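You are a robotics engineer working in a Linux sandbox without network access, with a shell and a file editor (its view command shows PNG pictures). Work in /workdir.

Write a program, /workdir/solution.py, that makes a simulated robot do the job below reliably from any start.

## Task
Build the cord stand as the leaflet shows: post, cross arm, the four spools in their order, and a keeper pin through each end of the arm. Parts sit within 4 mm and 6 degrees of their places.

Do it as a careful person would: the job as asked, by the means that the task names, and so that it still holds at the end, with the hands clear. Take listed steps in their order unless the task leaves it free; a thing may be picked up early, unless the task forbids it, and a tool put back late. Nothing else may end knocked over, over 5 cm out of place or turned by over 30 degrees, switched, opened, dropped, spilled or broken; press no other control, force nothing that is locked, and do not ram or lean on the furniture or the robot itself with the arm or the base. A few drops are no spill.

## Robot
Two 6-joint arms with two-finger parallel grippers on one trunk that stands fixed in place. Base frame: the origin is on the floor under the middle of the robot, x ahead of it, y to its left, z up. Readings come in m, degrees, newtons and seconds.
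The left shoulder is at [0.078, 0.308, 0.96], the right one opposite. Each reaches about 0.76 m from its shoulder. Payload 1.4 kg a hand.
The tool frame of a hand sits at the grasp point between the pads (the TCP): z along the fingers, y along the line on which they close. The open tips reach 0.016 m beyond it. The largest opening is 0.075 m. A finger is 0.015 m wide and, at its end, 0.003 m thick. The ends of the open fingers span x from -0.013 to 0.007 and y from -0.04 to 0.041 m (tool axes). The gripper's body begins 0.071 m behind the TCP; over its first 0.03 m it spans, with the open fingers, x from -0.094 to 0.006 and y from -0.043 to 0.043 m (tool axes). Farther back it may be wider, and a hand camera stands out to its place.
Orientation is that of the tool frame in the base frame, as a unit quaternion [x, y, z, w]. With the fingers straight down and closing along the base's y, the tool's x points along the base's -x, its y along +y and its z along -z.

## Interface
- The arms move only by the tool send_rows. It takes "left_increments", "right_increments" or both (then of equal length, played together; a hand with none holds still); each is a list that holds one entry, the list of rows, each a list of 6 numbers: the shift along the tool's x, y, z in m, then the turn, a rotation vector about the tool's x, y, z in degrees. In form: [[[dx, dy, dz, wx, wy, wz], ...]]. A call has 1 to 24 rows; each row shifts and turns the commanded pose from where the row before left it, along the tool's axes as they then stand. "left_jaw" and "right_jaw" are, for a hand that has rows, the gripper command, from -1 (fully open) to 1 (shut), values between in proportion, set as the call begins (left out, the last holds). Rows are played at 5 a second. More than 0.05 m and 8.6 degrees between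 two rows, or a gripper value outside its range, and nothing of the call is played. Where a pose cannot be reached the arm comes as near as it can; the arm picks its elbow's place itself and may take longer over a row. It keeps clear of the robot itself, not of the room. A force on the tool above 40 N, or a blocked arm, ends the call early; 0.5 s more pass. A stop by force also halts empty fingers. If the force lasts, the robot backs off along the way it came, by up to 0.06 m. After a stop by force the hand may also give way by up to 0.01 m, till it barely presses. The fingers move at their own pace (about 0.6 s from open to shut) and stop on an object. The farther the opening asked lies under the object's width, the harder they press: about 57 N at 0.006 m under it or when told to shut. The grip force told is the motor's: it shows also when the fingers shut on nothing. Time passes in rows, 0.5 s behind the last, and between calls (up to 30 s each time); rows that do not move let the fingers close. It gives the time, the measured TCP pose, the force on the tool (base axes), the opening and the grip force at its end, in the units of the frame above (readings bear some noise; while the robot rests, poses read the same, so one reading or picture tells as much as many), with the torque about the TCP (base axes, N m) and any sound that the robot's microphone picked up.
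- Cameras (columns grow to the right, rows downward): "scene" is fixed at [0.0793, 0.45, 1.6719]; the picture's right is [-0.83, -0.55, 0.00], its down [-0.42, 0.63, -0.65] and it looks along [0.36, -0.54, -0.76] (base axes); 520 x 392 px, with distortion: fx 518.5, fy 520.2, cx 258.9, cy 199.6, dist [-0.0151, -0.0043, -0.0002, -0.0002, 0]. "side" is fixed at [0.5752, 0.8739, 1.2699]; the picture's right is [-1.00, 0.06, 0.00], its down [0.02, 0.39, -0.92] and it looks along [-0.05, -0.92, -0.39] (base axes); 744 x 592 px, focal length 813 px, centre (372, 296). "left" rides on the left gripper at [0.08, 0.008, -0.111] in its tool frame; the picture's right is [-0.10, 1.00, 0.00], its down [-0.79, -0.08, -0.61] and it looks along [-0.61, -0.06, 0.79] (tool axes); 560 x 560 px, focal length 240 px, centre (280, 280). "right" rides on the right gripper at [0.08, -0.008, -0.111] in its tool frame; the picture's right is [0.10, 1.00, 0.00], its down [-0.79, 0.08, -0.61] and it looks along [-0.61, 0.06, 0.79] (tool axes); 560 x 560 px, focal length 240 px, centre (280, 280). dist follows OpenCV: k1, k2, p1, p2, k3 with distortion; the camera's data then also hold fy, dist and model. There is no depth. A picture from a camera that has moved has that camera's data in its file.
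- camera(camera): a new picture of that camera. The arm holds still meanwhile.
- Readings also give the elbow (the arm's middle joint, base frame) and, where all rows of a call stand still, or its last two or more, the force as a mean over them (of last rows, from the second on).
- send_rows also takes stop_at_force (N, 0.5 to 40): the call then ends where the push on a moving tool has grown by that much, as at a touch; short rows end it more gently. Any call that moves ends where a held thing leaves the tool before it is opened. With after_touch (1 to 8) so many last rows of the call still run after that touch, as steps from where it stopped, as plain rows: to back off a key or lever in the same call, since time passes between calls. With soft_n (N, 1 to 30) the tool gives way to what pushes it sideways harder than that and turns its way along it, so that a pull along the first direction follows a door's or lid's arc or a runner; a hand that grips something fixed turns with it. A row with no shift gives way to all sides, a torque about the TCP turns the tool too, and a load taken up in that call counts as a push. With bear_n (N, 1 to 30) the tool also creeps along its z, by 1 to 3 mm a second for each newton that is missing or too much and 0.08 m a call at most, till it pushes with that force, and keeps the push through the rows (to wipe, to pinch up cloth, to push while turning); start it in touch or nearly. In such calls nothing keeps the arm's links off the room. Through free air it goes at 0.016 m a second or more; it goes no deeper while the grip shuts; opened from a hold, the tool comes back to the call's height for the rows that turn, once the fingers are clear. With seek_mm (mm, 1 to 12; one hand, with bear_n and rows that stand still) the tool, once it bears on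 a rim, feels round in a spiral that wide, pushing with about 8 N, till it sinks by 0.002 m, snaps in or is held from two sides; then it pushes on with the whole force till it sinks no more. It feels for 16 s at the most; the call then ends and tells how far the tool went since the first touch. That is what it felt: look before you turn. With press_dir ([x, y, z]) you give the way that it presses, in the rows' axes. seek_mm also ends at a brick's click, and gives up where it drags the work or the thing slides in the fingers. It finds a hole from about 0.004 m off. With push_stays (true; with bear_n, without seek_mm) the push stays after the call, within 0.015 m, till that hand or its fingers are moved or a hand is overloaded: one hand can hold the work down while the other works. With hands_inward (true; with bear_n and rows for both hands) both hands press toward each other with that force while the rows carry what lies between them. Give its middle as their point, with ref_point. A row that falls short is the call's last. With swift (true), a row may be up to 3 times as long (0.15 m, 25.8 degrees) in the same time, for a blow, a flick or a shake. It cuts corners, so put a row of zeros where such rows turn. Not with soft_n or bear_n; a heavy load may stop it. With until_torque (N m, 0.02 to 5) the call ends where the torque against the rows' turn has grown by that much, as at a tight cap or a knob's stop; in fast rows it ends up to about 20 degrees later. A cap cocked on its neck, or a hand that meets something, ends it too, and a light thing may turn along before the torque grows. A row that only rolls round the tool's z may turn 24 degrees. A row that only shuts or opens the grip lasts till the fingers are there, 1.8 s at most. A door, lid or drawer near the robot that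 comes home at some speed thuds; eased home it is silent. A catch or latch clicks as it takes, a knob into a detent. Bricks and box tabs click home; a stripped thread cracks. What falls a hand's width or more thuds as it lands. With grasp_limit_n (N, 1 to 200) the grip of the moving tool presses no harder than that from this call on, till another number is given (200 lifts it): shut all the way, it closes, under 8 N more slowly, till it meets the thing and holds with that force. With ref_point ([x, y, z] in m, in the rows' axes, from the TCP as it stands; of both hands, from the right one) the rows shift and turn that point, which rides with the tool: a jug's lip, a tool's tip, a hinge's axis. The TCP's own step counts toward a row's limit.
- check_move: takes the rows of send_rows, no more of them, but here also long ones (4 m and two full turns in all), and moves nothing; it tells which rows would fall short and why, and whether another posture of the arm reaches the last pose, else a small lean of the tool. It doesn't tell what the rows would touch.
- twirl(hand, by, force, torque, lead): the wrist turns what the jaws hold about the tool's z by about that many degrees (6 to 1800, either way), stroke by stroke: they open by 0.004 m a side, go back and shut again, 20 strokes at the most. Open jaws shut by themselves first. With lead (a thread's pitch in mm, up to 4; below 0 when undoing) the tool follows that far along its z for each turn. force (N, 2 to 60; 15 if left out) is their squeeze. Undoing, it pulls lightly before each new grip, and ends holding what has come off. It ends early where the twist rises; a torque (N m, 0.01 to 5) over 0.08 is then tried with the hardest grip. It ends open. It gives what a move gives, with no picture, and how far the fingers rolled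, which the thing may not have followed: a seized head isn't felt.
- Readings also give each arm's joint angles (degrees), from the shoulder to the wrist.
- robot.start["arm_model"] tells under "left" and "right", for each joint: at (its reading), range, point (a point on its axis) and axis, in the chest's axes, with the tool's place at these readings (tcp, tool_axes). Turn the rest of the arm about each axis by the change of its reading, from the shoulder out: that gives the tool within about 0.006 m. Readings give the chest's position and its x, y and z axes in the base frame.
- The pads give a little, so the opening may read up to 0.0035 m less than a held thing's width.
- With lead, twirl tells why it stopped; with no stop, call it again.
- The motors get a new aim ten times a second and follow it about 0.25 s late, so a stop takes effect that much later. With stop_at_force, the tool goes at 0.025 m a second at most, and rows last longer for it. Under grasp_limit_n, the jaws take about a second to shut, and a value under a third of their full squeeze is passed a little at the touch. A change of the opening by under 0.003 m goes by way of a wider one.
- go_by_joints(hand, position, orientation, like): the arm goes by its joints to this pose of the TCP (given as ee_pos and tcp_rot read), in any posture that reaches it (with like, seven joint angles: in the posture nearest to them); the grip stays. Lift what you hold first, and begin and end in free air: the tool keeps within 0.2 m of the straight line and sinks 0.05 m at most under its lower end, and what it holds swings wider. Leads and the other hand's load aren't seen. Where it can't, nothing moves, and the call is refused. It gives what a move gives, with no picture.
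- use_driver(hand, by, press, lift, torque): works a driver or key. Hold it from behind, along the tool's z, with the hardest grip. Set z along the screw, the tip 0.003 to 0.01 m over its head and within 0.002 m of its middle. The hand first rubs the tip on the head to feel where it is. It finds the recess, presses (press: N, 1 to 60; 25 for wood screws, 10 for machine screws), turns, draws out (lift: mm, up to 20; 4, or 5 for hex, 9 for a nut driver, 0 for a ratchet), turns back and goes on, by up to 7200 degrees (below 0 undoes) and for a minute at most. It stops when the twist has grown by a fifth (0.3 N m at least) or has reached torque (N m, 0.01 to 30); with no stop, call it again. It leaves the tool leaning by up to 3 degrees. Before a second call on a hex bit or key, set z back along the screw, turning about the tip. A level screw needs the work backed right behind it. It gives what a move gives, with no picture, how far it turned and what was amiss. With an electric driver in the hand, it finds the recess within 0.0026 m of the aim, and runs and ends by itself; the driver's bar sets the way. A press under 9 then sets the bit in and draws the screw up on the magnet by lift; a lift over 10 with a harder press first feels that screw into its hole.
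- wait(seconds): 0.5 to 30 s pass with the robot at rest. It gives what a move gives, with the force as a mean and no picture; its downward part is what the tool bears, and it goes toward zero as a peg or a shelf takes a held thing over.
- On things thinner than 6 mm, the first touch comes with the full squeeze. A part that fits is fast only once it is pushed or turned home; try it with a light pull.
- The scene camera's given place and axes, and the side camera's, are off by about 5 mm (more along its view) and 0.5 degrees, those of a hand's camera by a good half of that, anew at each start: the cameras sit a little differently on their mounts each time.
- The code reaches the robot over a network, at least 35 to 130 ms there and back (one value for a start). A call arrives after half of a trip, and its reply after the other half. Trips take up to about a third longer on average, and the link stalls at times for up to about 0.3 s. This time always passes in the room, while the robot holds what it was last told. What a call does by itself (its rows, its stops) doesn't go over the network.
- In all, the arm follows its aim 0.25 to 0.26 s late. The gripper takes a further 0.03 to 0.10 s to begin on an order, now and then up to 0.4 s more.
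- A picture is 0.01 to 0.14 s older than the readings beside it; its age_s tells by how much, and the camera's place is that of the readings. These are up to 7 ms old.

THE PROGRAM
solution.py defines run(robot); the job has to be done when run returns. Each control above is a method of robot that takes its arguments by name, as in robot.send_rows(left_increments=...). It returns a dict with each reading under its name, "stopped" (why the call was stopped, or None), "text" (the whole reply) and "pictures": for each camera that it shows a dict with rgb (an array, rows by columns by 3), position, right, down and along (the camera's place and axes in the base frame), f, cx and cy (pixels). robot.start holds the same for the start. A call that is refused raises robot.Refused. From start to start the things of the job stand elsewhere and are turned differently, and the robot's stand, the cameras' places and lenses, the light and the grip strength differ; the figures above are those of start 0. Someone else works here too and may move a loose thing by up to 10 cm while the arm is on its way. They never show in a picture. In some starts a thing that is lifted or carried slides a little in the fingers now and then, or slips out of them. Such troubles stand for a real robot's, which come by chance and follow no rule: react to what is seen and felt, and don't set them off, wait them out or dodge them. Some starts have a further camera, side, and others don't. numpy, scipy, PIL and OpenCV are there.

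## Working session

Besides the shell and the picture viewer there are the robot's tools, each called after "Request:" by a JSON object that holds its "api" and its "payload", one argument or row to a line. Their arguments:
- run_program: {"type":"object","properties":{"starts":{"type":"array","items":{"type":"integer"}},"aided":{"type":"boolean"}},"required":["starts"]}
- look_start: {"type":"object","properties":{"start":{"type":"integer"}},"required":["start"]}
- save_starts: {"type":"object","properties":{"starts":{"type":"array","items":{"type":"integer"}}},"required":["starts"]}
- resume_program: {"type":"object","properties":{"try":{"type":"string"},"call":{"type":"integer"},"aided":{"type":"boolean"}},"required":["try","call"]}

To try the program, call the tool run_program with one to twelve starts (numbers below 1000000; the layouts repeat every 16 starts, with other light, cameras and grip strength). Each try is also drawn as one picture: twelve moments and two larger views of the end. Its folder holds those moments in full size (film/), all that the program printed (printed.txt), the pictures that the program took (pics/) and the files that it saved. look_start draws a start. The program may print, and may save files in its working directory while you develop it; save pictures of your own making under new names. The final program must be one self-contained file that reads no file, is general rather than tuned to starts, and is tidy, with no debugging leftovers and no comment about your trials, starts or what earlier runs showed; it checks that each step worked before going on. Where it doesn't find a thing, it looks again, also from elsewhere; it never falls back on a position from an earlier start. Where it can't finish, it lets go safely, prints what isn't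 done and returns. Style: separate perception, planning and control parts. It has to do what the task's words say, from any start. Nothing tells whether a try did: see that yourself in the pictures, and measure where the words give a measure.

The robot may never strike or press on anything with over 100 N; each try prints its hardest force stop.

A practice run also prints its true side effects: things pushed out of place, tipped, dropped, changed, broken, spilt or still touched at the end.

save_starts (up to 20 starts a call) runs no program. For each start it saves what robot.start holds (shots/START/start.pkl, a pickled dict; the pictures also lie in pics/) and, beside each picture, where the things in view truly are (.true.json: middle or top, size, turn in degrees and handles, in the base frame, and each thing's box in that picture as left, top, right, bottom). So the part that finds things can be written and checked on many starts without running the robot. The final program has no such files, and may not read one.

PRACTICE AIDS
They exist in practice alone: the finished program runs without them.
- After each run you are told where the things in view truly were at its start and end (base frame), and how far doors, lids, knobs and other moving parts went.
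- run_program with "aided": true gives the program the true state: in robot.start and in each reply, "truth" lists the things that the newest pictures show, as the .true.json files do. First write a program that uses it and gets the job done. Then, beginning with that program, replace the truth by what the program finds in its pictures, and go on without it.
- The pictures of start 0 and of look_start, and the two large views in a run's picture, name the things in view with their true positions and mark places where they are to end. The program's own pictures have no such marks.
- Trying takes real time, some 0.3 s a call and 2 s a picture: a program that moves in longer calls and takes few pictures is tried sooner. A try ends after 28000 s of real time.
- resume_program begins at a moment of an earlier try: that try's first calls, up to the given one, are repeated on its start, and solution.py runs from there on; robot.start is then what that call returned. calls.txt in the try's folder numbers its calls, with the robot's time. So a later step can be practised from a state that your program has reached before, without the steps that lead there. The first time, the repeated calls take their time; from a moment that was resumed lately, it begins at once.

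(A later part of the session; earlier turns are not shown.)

View /workdir/v/side0.png

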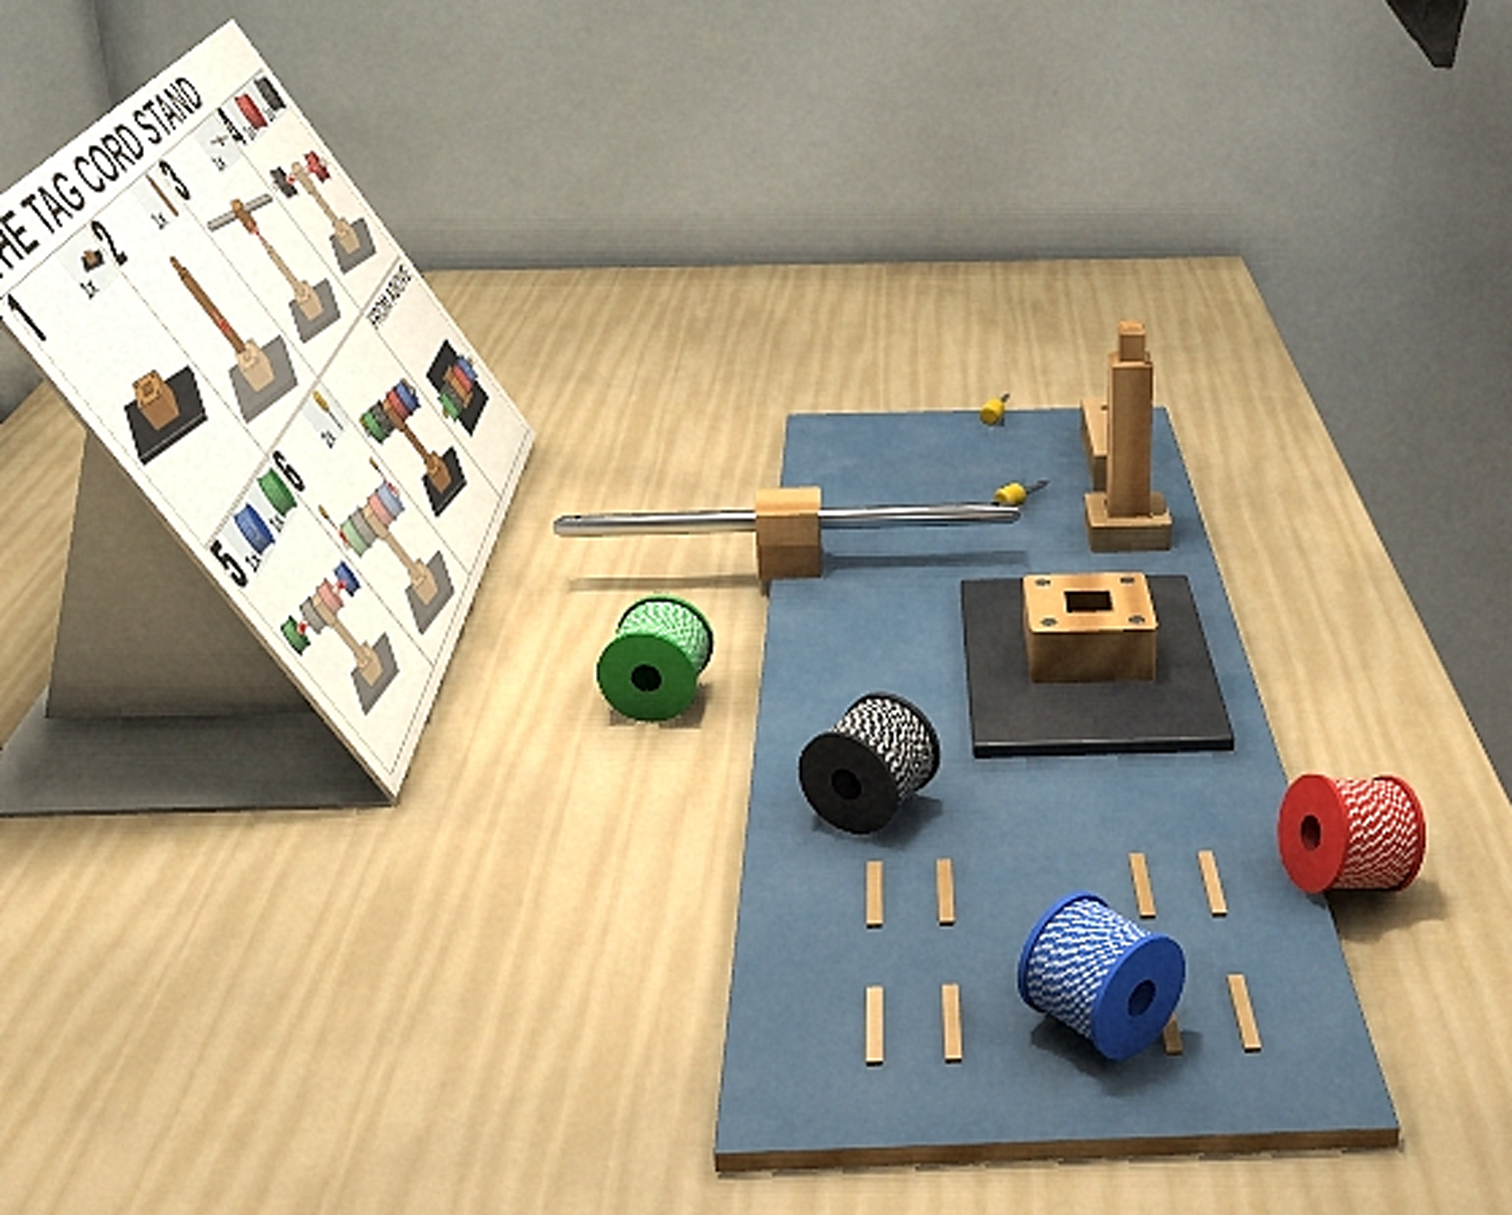

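View /workdir/v/scenes0.png

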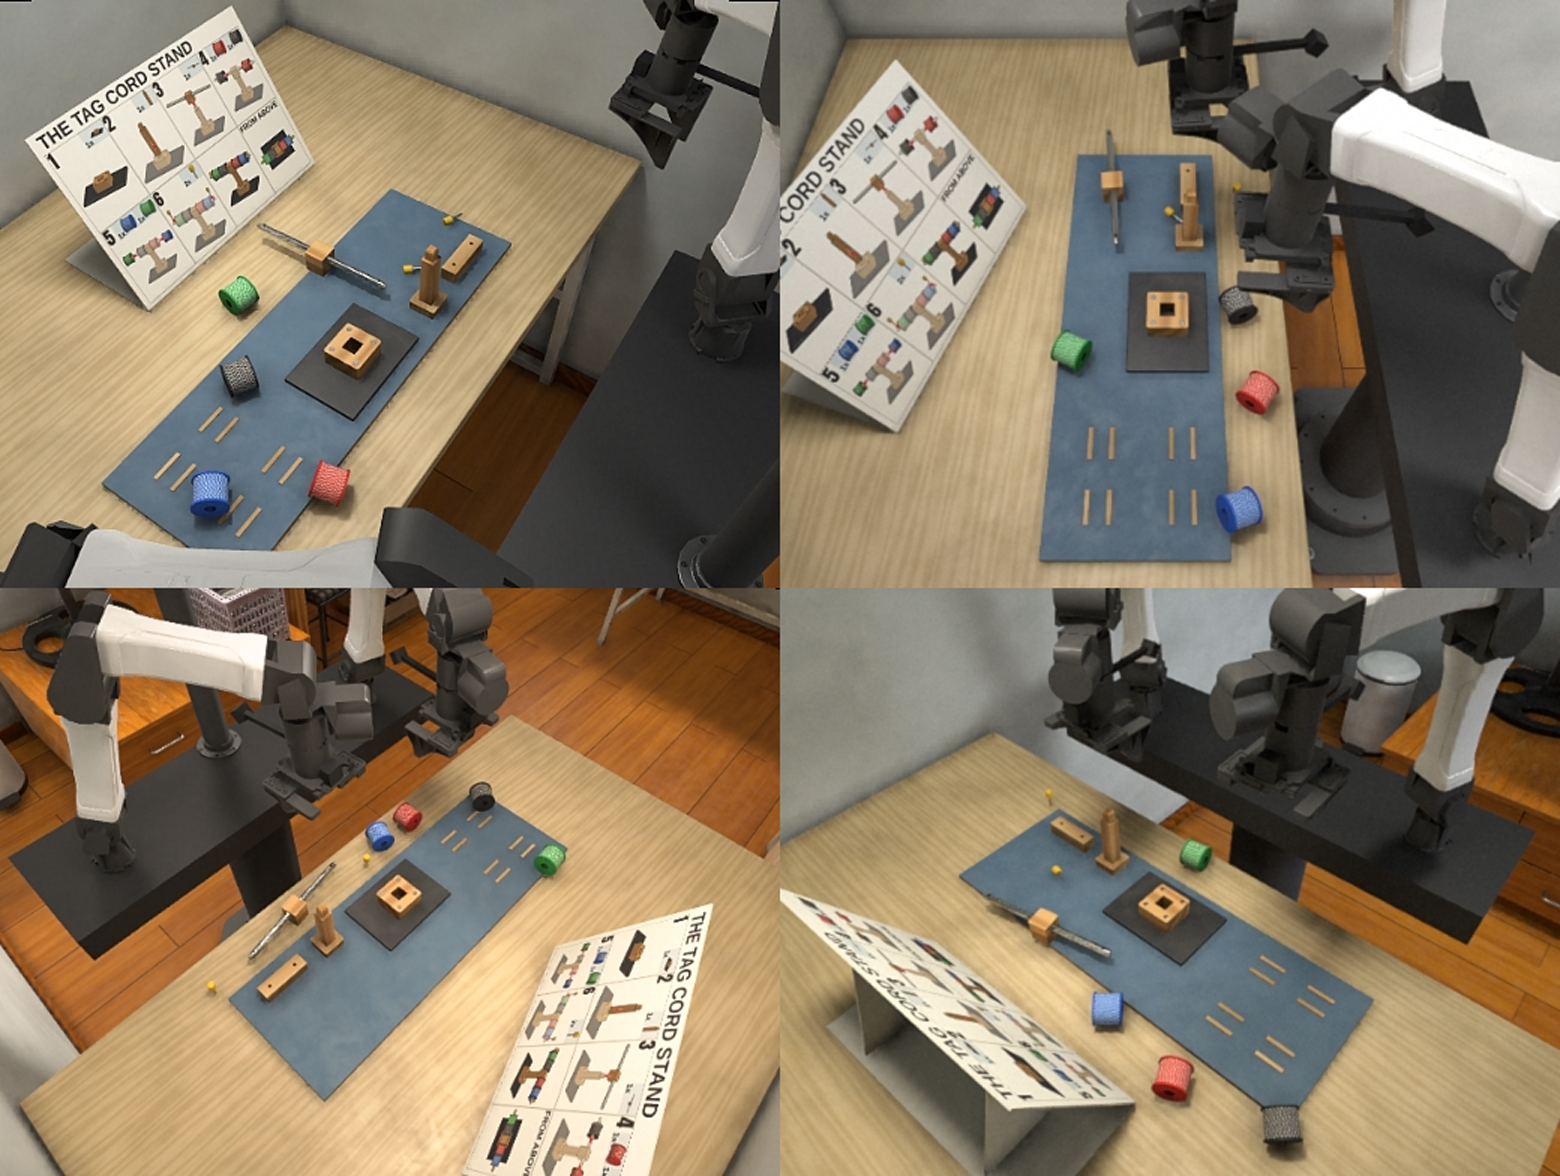

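View /workdir/v/scenes1.png

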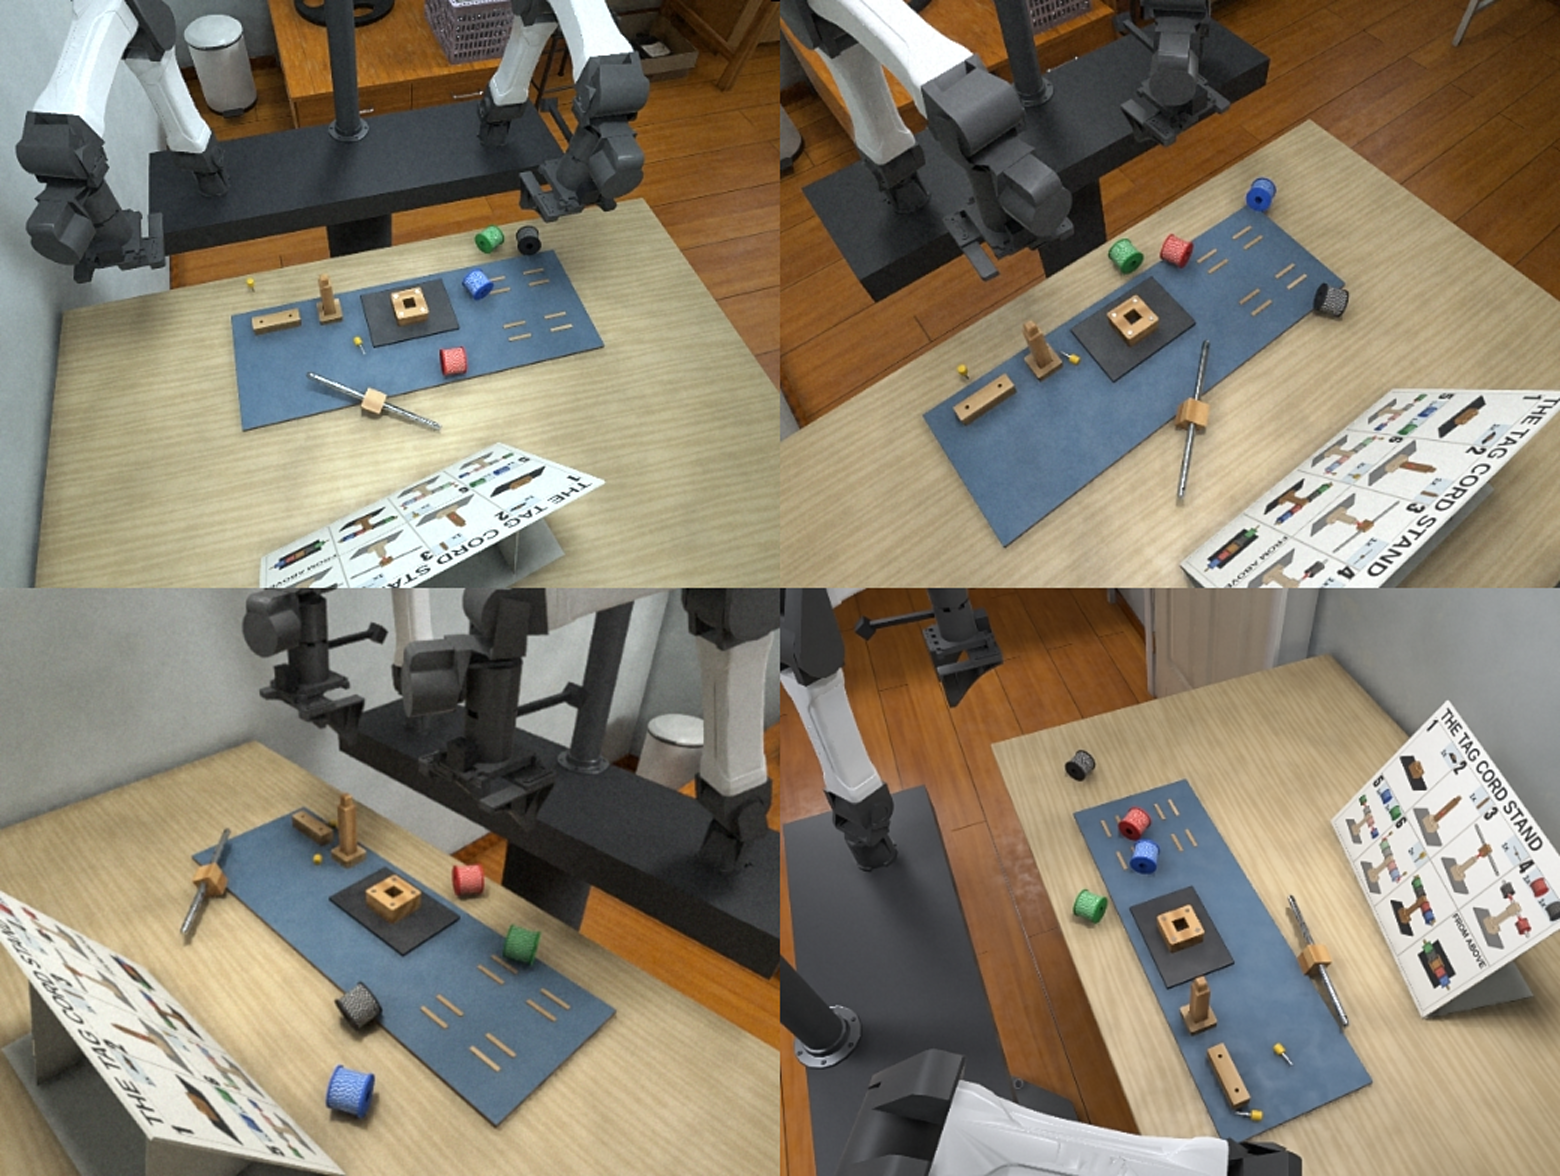

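View /workdir/v/scenes2.png

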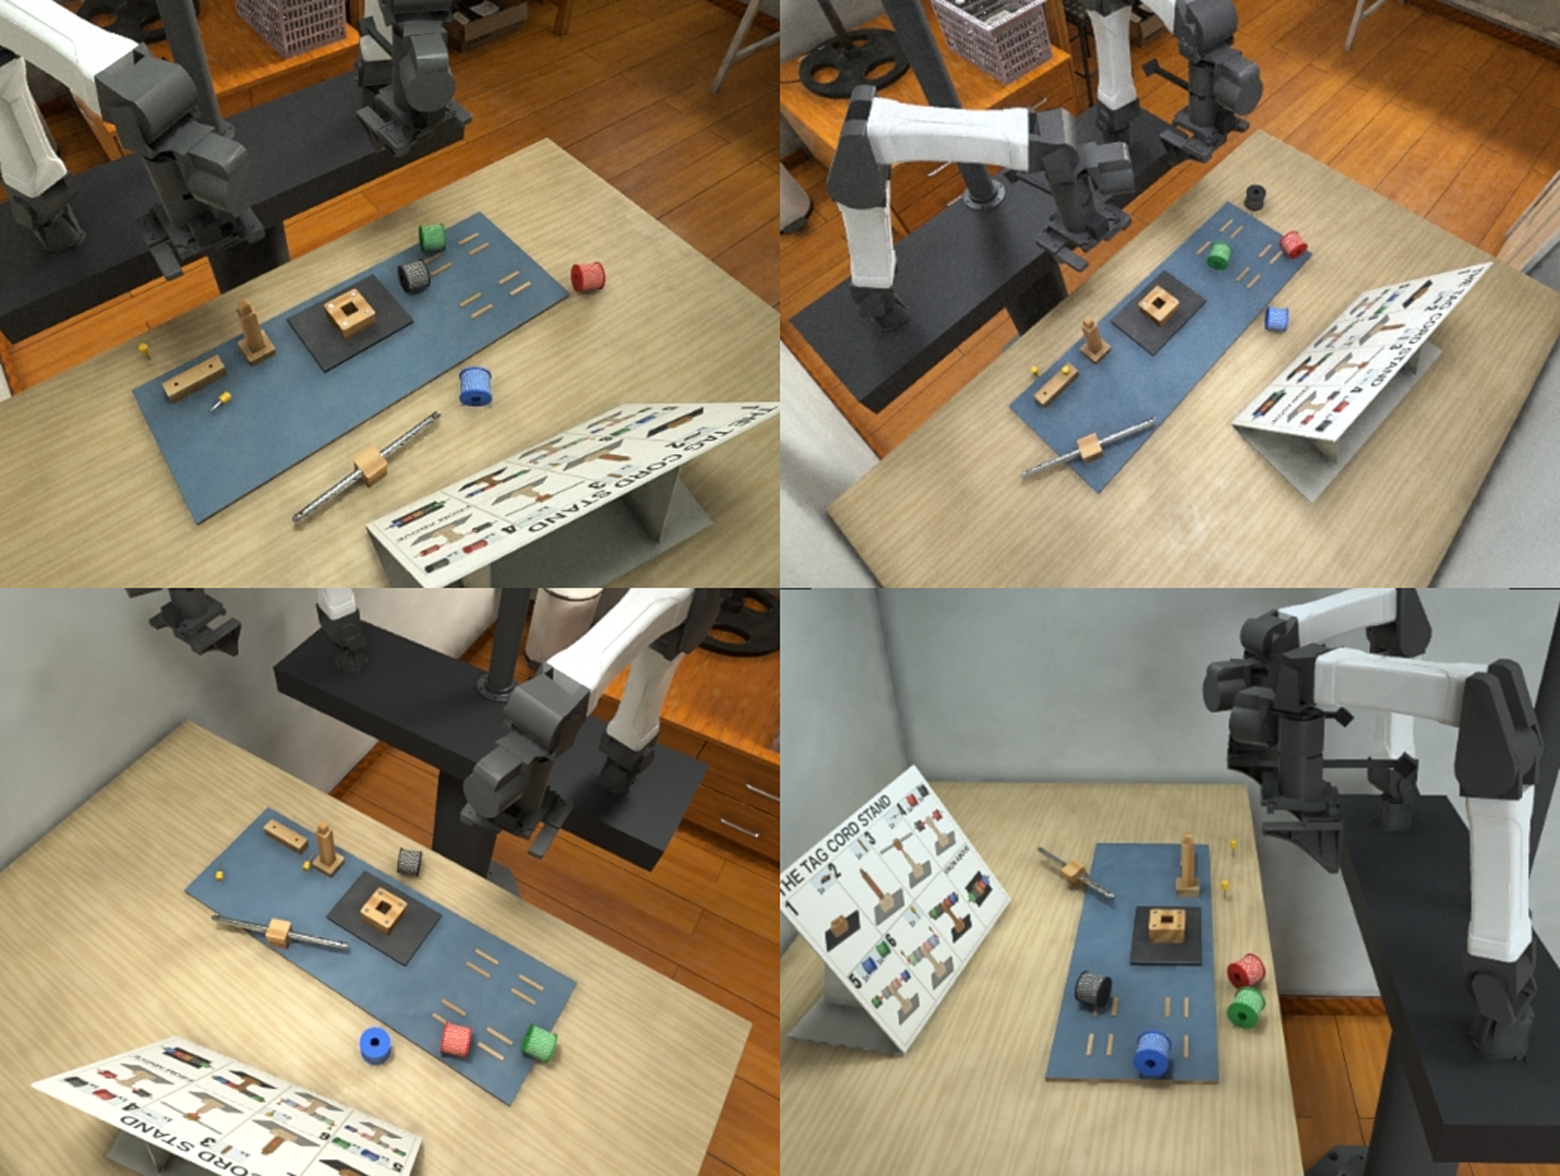

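View /workdir/v/scenes3.png

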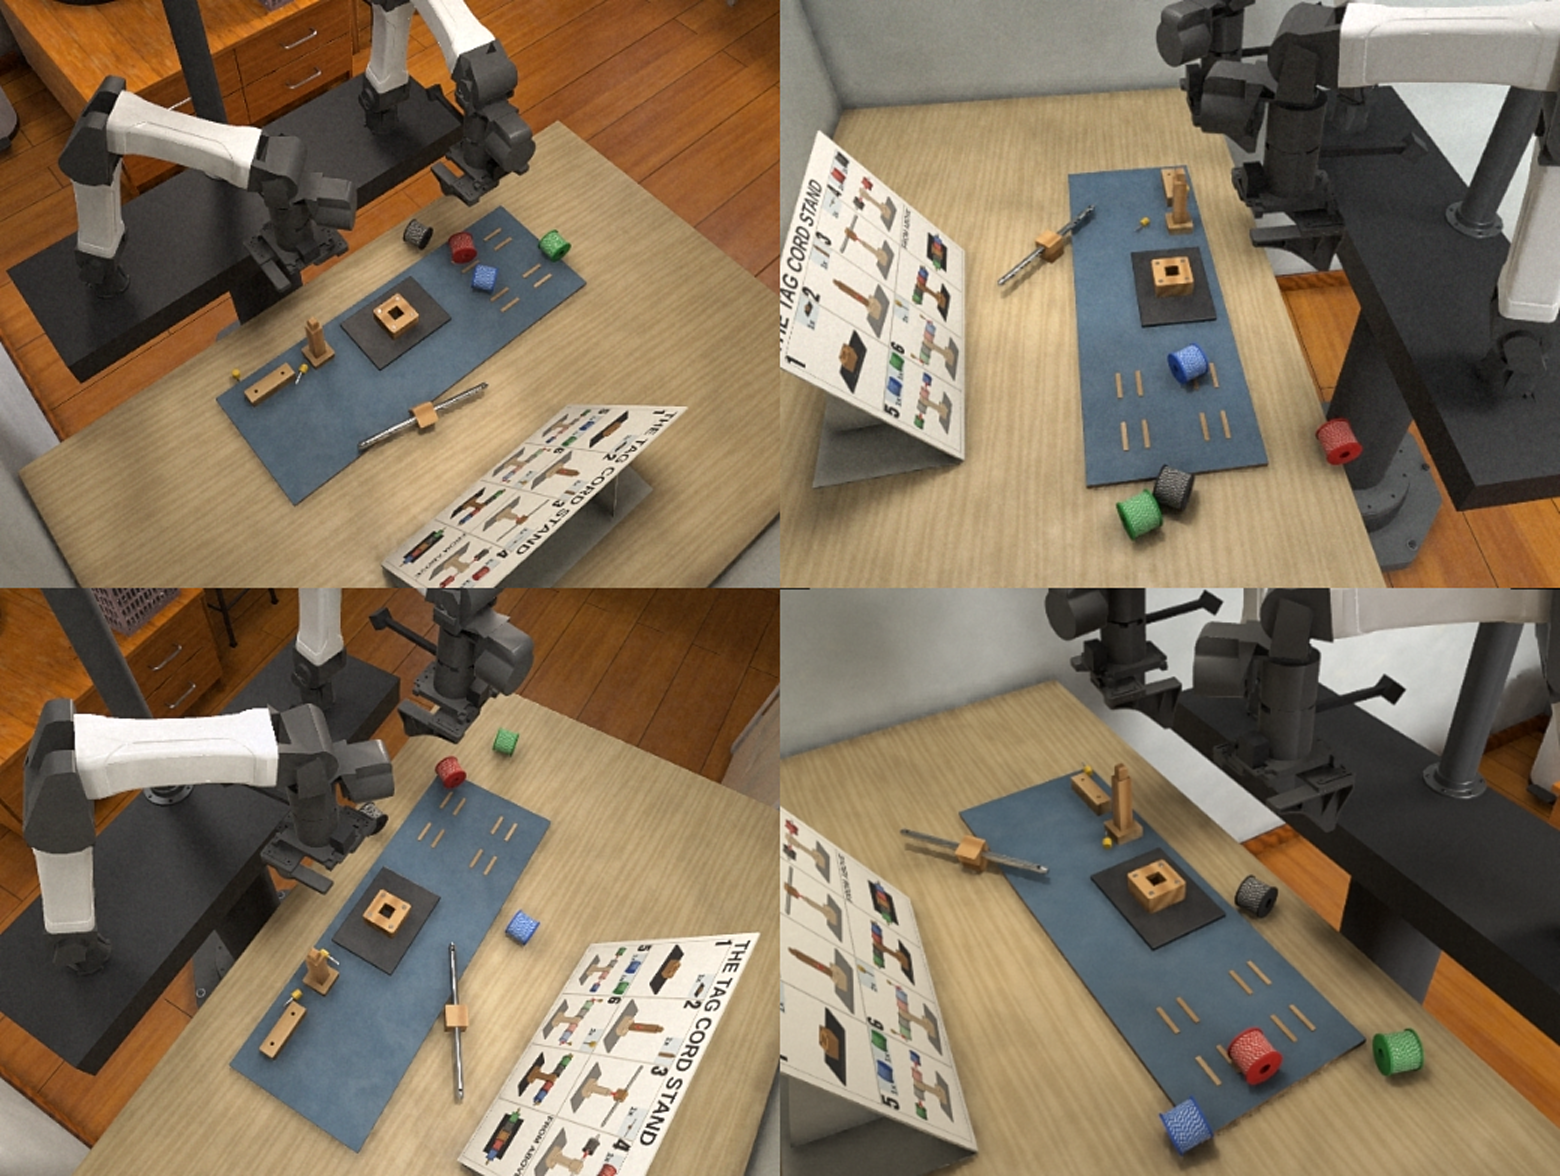

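Request:
{"api": "look_start", "payload": {
  "start": 2
}}

```text
clock: 0.0
left_ee_pos: [0.3325, 0.2149, 0.9685]
left_tcp_rot: [0.003, 1.0, 0.001, 0.004]
left_wrist_force: [-0.2, 0.0, -0.2]
left_ft_torque: [0.01, -0.04, -0.02]
left_grip_width: 0.075
left_grasp_force: 0.1
left_joint angles: [15.2, 11.9, 0.0, 94.0, 73.8, 90.2, 14.9]
left_elbow: [0.132, 0.28, 1.2181]
right_ee_pos: [0.2677, -0.0387, 0.9699]
right_tcp_rot: [-0.007, 1.0, 0.004, -0.002]
right_wrist_force: [-0.3, 0.2, 0.4]
right_ft_torque: [0.02, 0.02, -0.01]
right_grip_width: 0.075
right_grasp_force: 0.0
right_joint angles: [45.9, 20.0, 0.0, 83.3, 76.5, 89.5, 45.1]
right_elbow: [0.137, -0.2211, 1.208]
chest position: [0.0001, 0.0, 0.96]
chest axes: [[1.0, 0.0004, 0.0], [-0.0004, 1.0, 0.0], [0.0, 0.0, 1.0]]
pictures: runs/002_start2/pics/000_scene.png, runs/002_start2/pics/000_right.png, runs/002_start2/pics/000_left.png, runs/002_start2/pics/000_side.png
```

```bash
cd /workdir; python3 - <<'E'
import pickle, numpy as np, cv2, json
for s in range(16,17):pass
ims=[]
for s in range(16):
    d=pickle.load(open(f'shots/{s}/start.pkl','rb'))
    print(s,d['pictures']['side']['position'],d['pictures']['side']['along'], d['pictures']['left']['position']-np.array(d['left_ee_pos']))
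    ims.append(d['pictures']['side']['rgb'])
for j in range(4):
    g=np.vstack([np.hstack(ims[4*j+2*i:4*j+2*i+2]) for i in range(2)])
    cv2.imwrite(f'v/sides{j}.png',g[...,::-1])
E
```

```text
0 [0.5752 0.8739 1.2699] [-0.0546 -0.9196 -0.3889] [-0.0786  0.0061  0.1128]
1 [0.4315 1.115  1.2058] [ 0.0105 -0.9606 -0.2776] [-0.0812  0.0084  0.1104]
2 [-0.0229  0.7131  1.2138] [ 0.4916 -0.775  -0.3971] [-0.0798  0.0075  0.1112]
3 [-0.0177  0.79    1.2293] [ 0.421  -0.8171 -0.3939] [-0.08    0.008   0.1119]
4 [-0.1539  1.0623  1.1981] [ 0.4081 -0.8729 -0.2674] [-0.0819  0.0091  0.1114]
5 [0.3782 0.763  1.1438] [ 0.0629 -0.9445 -0.3224] [-0.0802  0.0088  0.1107]
6 [-0.1208  1.397   1.3907] [ 0.3386 -0.8886 -0.3094] [-0.08    0.0073  0.111 ]
7 [0.413  1.2937 1.289 ] [ 0.0381 -0.9367 -0.348 ] [-0.0794  0.0047  0.1121]
8 [0.2484 1.2549 1.1683] [ 0.1541 -0.9591 -0.2375] [-0.0802  0.0074  0.1107]
9 [-0.0346  0.842   1.1808] [ 0.4782 -0.7941 -0.3752] [-0.0796  0.0069  0.1116]
10 [-0.2647  1.4414  1.3567] [ 0.4513 -0.8441 -0.2896] [-0.0801  0.0073  0.1112]
11 [-0.0238  1.4171  1.4636] [ 0.3549 -0.8667 -0.3506] [-0.0806  0.0105  0.112 ]
12 [0.0957 0.9565 1.0828] [ 0.2527 -0.9429 -0.2172] [-0.0808  0.008   0.1114]
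13 [-0.0475  0.7466  1.135 ] [ 0.5212 -0.7851 -0.3346] [-0.0786  0.0088  0.1117]
14 [-0.0933  0.9521  1.1366] [ 0.416  -0.8654 -0.2794] [-0.0816  0.0071  0.1117]
15 [0.1996 1.1664 1.2542] [ 0.1313 -0.9368 -0.3242] [-0.0821  0.0095  0.1104]
```

View /workdir/v/sides0.png

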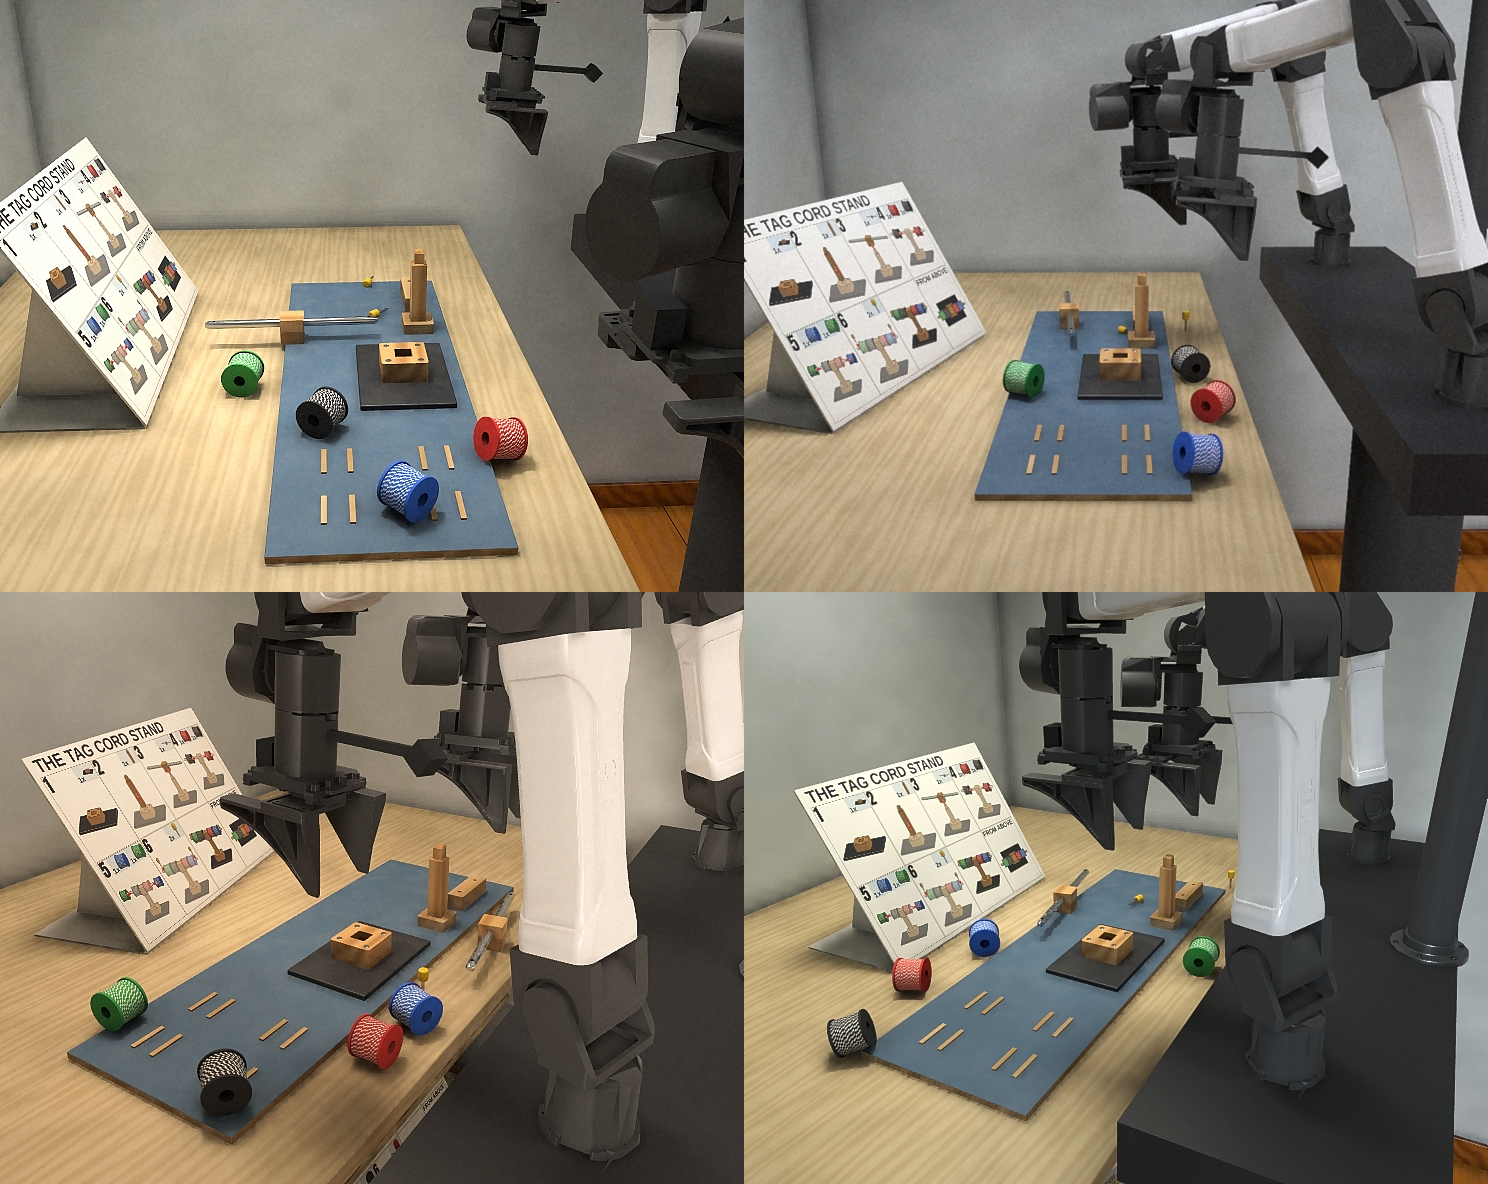

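View /workdir/runs/002_start2/pics/000_side.png

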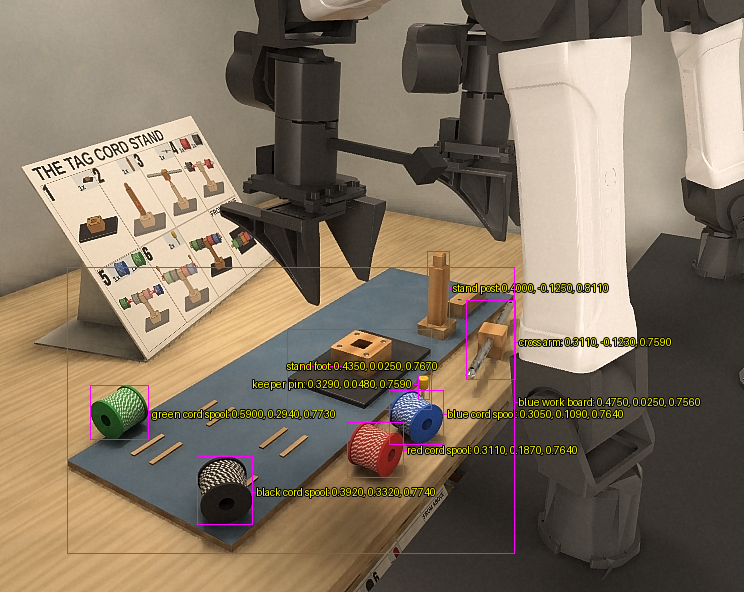

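```bash
cd /workdir; ls -R runs; python3 - <<'E'
import pickle, numpy as np, cv2, json
ims=[]
for s in range(16):
    d=pickle.load(open(f'shots/{s}/start.pkl','rb'))
    ims.append(d['pictures']['side']['rgb'][100:480,0:330])
g=np.vstack([np.hstack(ims[4*i:4*i+4]) for i in range(4)])
cv2.imwrite(f'v/leaf.png',g[...,::-1])
E
```

```text
runs:
002_start2

runs/002_start2:
pics

runs/002_start2/pics:
000_left.json
000_left.png
000_right.json
000_right.png
000_scene.json
000_scene.png
000_side.json
000_side.png
```

View /workdir/v/leaf.png

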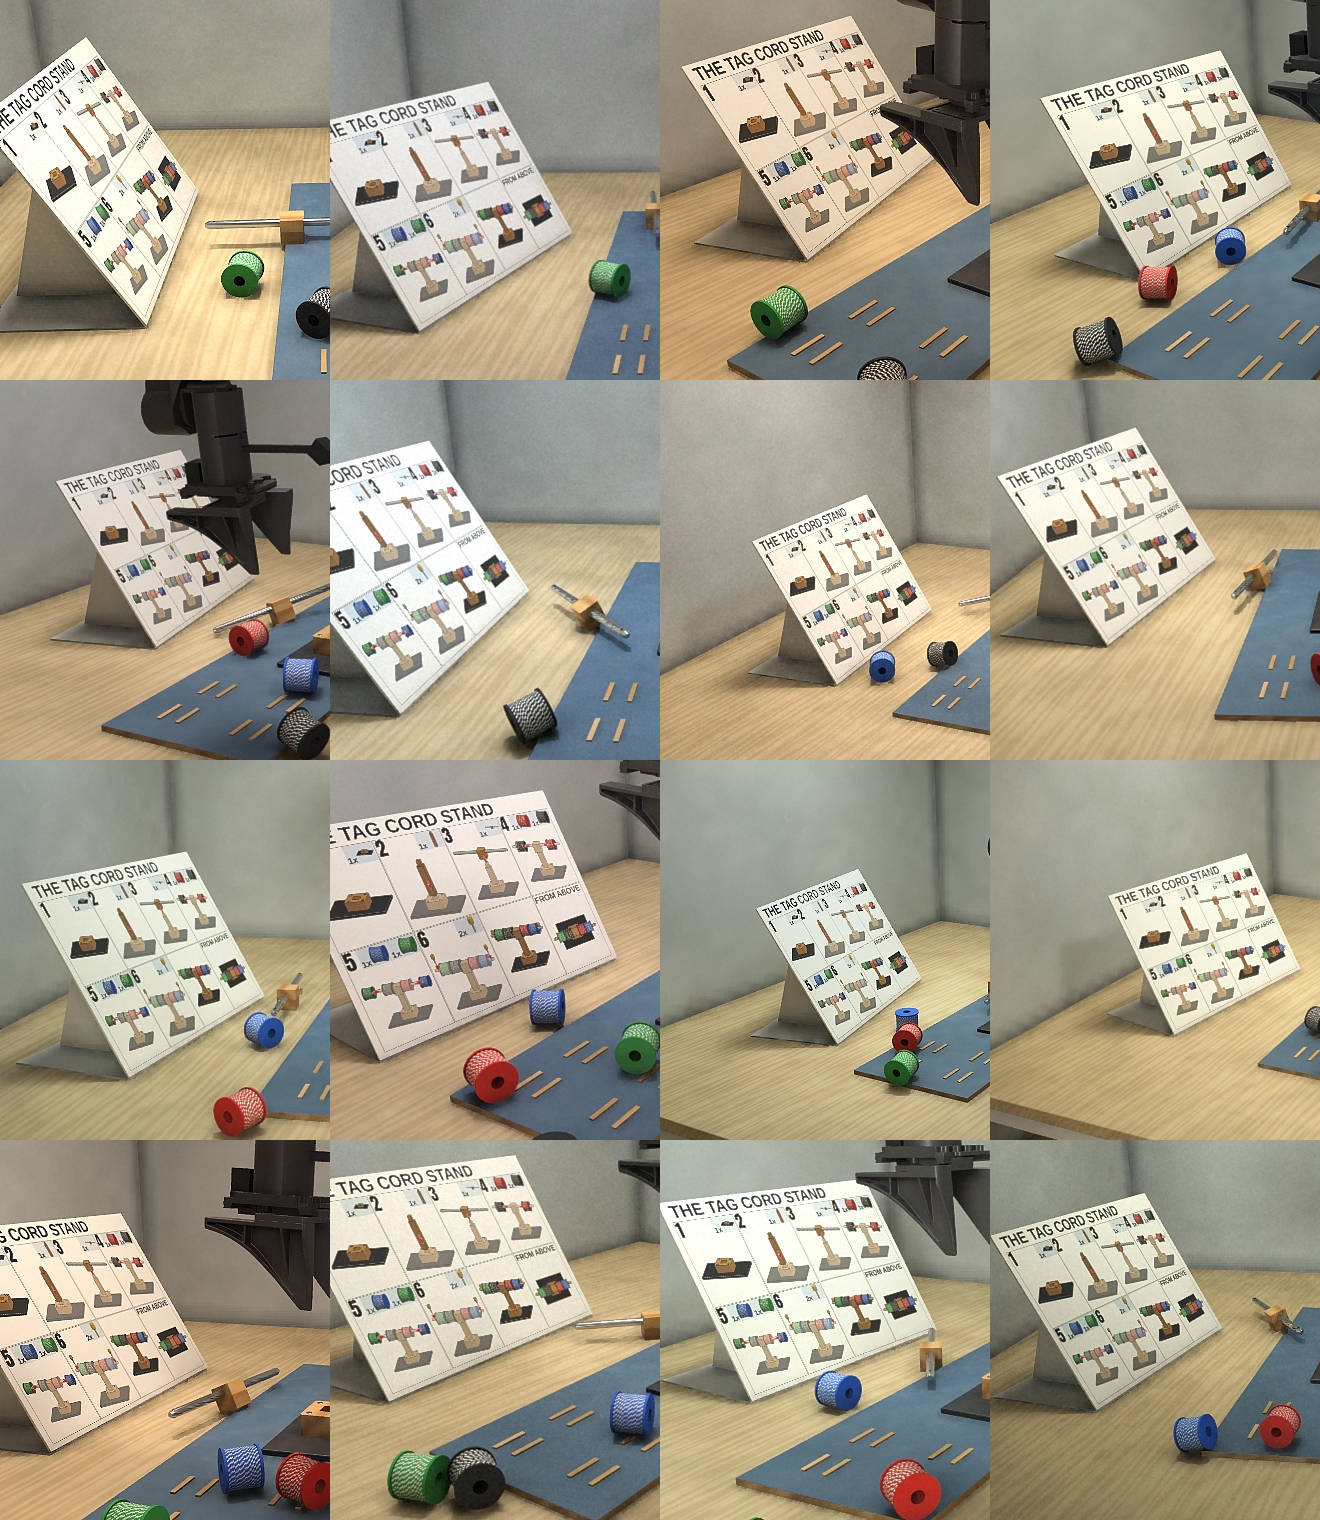

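```bash
mkdir -p /workdir/dev && cd /workdir && cat > dev/base0.py <<'E'
import numpy as np, cv2, pickle, os, time
from scipy.spatial.transform import Rotation as Rot

def rv(v): return Rot.from_rotvec(v).as_matrix()
def lg(R): return Rot.from_matrix(R).as_rotvec()
def unit(v):
    v=np.asarray(v,float); return v/np.linalg.norm(v)
def pose(R,p):
    T=np.eye(4); T[:3,:3]=R; T[:3,3]=p; return T
def inv(T):
    return pose(T[:3,:3].T,-T[:3,:3].T@T[:3,3])
def read_pose(r,h):
    return pose(Rot.from_quat(r[h+'_tcp_rot']).as_matrix(), r[h+'_ee_pos'])
def down(yaw=0.):
    return rv([0,0,np.radians(yaw)])@np.diag([-1.,1,-1])
J=[0,1,3,4,5,6]
class Kin:
    def __init__(s,start,h):
        m=start['arm_model'][h]
        s.q0=np.radians(np.array(m['at'])[J]); s.lim=np.radians(np.array(m['range'])[J])
        s.pt=np.array(m['point'])[J]+np.array(start['chest position']); s.ax=np.array([unit(m['axis'][j]) for j in J])
        s.T0=pose(Rot.from_matrix(np.array(m['tool_axes']).T).as_matrix(),np.array(m['tcp'])+np.array(start['chest position']))
    def fk(s,q,jac=False):
        T=np.eye(4); A=[];P=[]
        for i in range(6):
            A.append(T[:3,:3]@s.ax[i]); P.append(T[:3,:3]@s.pt[i]+T[:3,3])
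            R=cv2.Rodrigues(s.ax[i]*(q[i]-s.q0[i]))[0]
            T=T@pose(R,s.pt[i]-R@s.pt[i])
        T=T@s.T0
        if not jac: return T
        A=np.array(A);P=np.array(P)
        return T,np.vstack([np.cross(A,T[:3,3]-P).T,A.T]),P
    def ik(s,T,q):
        q=q.copy()
        for _ in range(60):
            F,Jm,_p=s.fk(q,True)
            e=np.r_[T[:3,3]-F[:3,3],cv2.Rodrigues(T[:3,:3]@F[:3,:3].T)[0].ravel()]
            if np.abs(e).max()<1e-5: return q
            d=np.linalg.solve(Jm.T@Jm+1e-5*np.eye(6),Jm.T@e)
            d*=min(1,0.4/np.abs(d).max())
            q=np.clip(q+d,s.lim[:,0],s.lim[:,1])
        return None
def joints(r,h): return np.radians(np.array(r[h+'_joint angles'])[J])
def rows_between(A,B,step=0.03,turn=7.):
    w=lg(A[:3,:3].T@B[:3,:3]); d=B[:3,3]-A[:3,3]
    n=max(1,int(np.ceil(max(np.linalg.norm(d)/step,np.degrees(np.linalg.norm(w))/turn))))
    rows=[]
    for i in range(n):
        R=A[:3,:3]@rv(w*i/n)
        rows.append([float(x) for x in np.r_[R.T@d/n,np.degrees(w/n)]])
    return rows
class Rig:
    def __init__(s,robot):
        s.robot=robot; s.r=robot.start; s.log=[('start',None,robot.start)]
        s.cmd={h:read_pose(s.r,h) for h in('left','right')}
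        s.kin={h:Kin(robot.start,h) for h in('left','right')} if 'arm_model' in robot.start else None
    def call(s,name,**k):
        r=getattr(s.robot,name)(**k); s.log.append((name,dict(k,cmd={h:T.copy() for h,T in s.cmd.items()}),r))
        if 'left_ee_pos' in r: s.r=r
        return r
    def move(s,h,T,step=0.03,turn=7.,**k):
        rows=rows_between(s.cmd[h],T,step,turn); s.cmd[h]=T.copy()
        for i in range(0,len(rows),24):
            r=s.call('send_rows',**{h+'_increments':[rows[i:i+24]]},**k)
            if r['stopped']: print('STOP',r['stopped'])
        M=read_pose(r,h)
        print(h,'t',r['clock'],'err mm',np.round((M[:3,3]-T[:3,3])*1e3,1),'deg',np.round(np.degrees(lg(M[:3,:3]@T[:3,:3].T)),2),'F',r[h+'_wrist_force'],'q',r[h+'_joint angles'],list(r.get('pictures',{})))
        return r
    def save(s):
        pickle.dump(s.log,open('log.pkl','wb'))
def look_pose(target,dist,az,el,h='right'):
    """camera at dist from target, seen from azimuth az (deg), elevation el"""
    a,e=np.radians([az,el]); u=np.array([np.cos(a)*np.cos(e),np.sin(a)*np.cos(e),np.sin(e)])
    R=down(az-180)@rv([0,np.radians(el-52.3-12),0])
    return pose(R,np.array(target)+u*dist-R@np.array([0.08,0,-0.111]))
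E
cat dev/base0.py > solution.py; cat >> solution.py <<'E'
def run(robot):
    print(os.getcwd(), os.listdir('.'), [a for a in dir(robot) if not a.startswith('_')])
    g=Rig(robot)
    try:
        r=g.move('left',pose(down(0),[0.33,0.25,0.97]))
        print(r['text']); print(list(r))
        r=g.call('camera',camera='left'); print(r['text']); print(list(r))
        r=g.call('check_move',left_increments=[[[0,0,0,0,0,170]]]); print(r)
        for p in ([0.45,0.25,0.97],[0.45,0.25,0.88],[0.45,0.12,0.88],[0.45,0.25,0.88],[0.33,0.25,0.97]):
            g.move('left',pose(down(0),p)); g.call('camera',camera='left')
        g.move('left',pose(down(0)@rv([0,np.radians(-35),0]),[0.62,0.12,0.93])); g.call('camera',camera='left')
        g.move('left',pose(down(0),[0.33,0.30,0.97]))
        for p,y in (([0.44,-0.2,0.97],0),([0.435,-0.025,0.92],0),([0.435,-0.025,0.82],0),([0.435,-0.025,0.92],0),([0.42,-0.175,0.91],0),([0.53,-0.27,0.91],0),([0.55,-0.27,0.82],0),([0.55,-0.17,0.81],0),([0.55,-0.37,0.81],0),([0.55,-0.37,0.92],0),([0.34,-0.27,0.92],0),([0.33,-0.27,0.82],0),([0.34,-0.27,0.97],0)):
            g.move('right',pose(down(y),p)); g.call('camera',camera='right')
        g.move('right',g.cmd['right'],right_jaw=1); g.move('right',g.cmd['right']);g.call('camera',camera='right')
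    finally:
        g.save()
E
```

```text
(no output)
```

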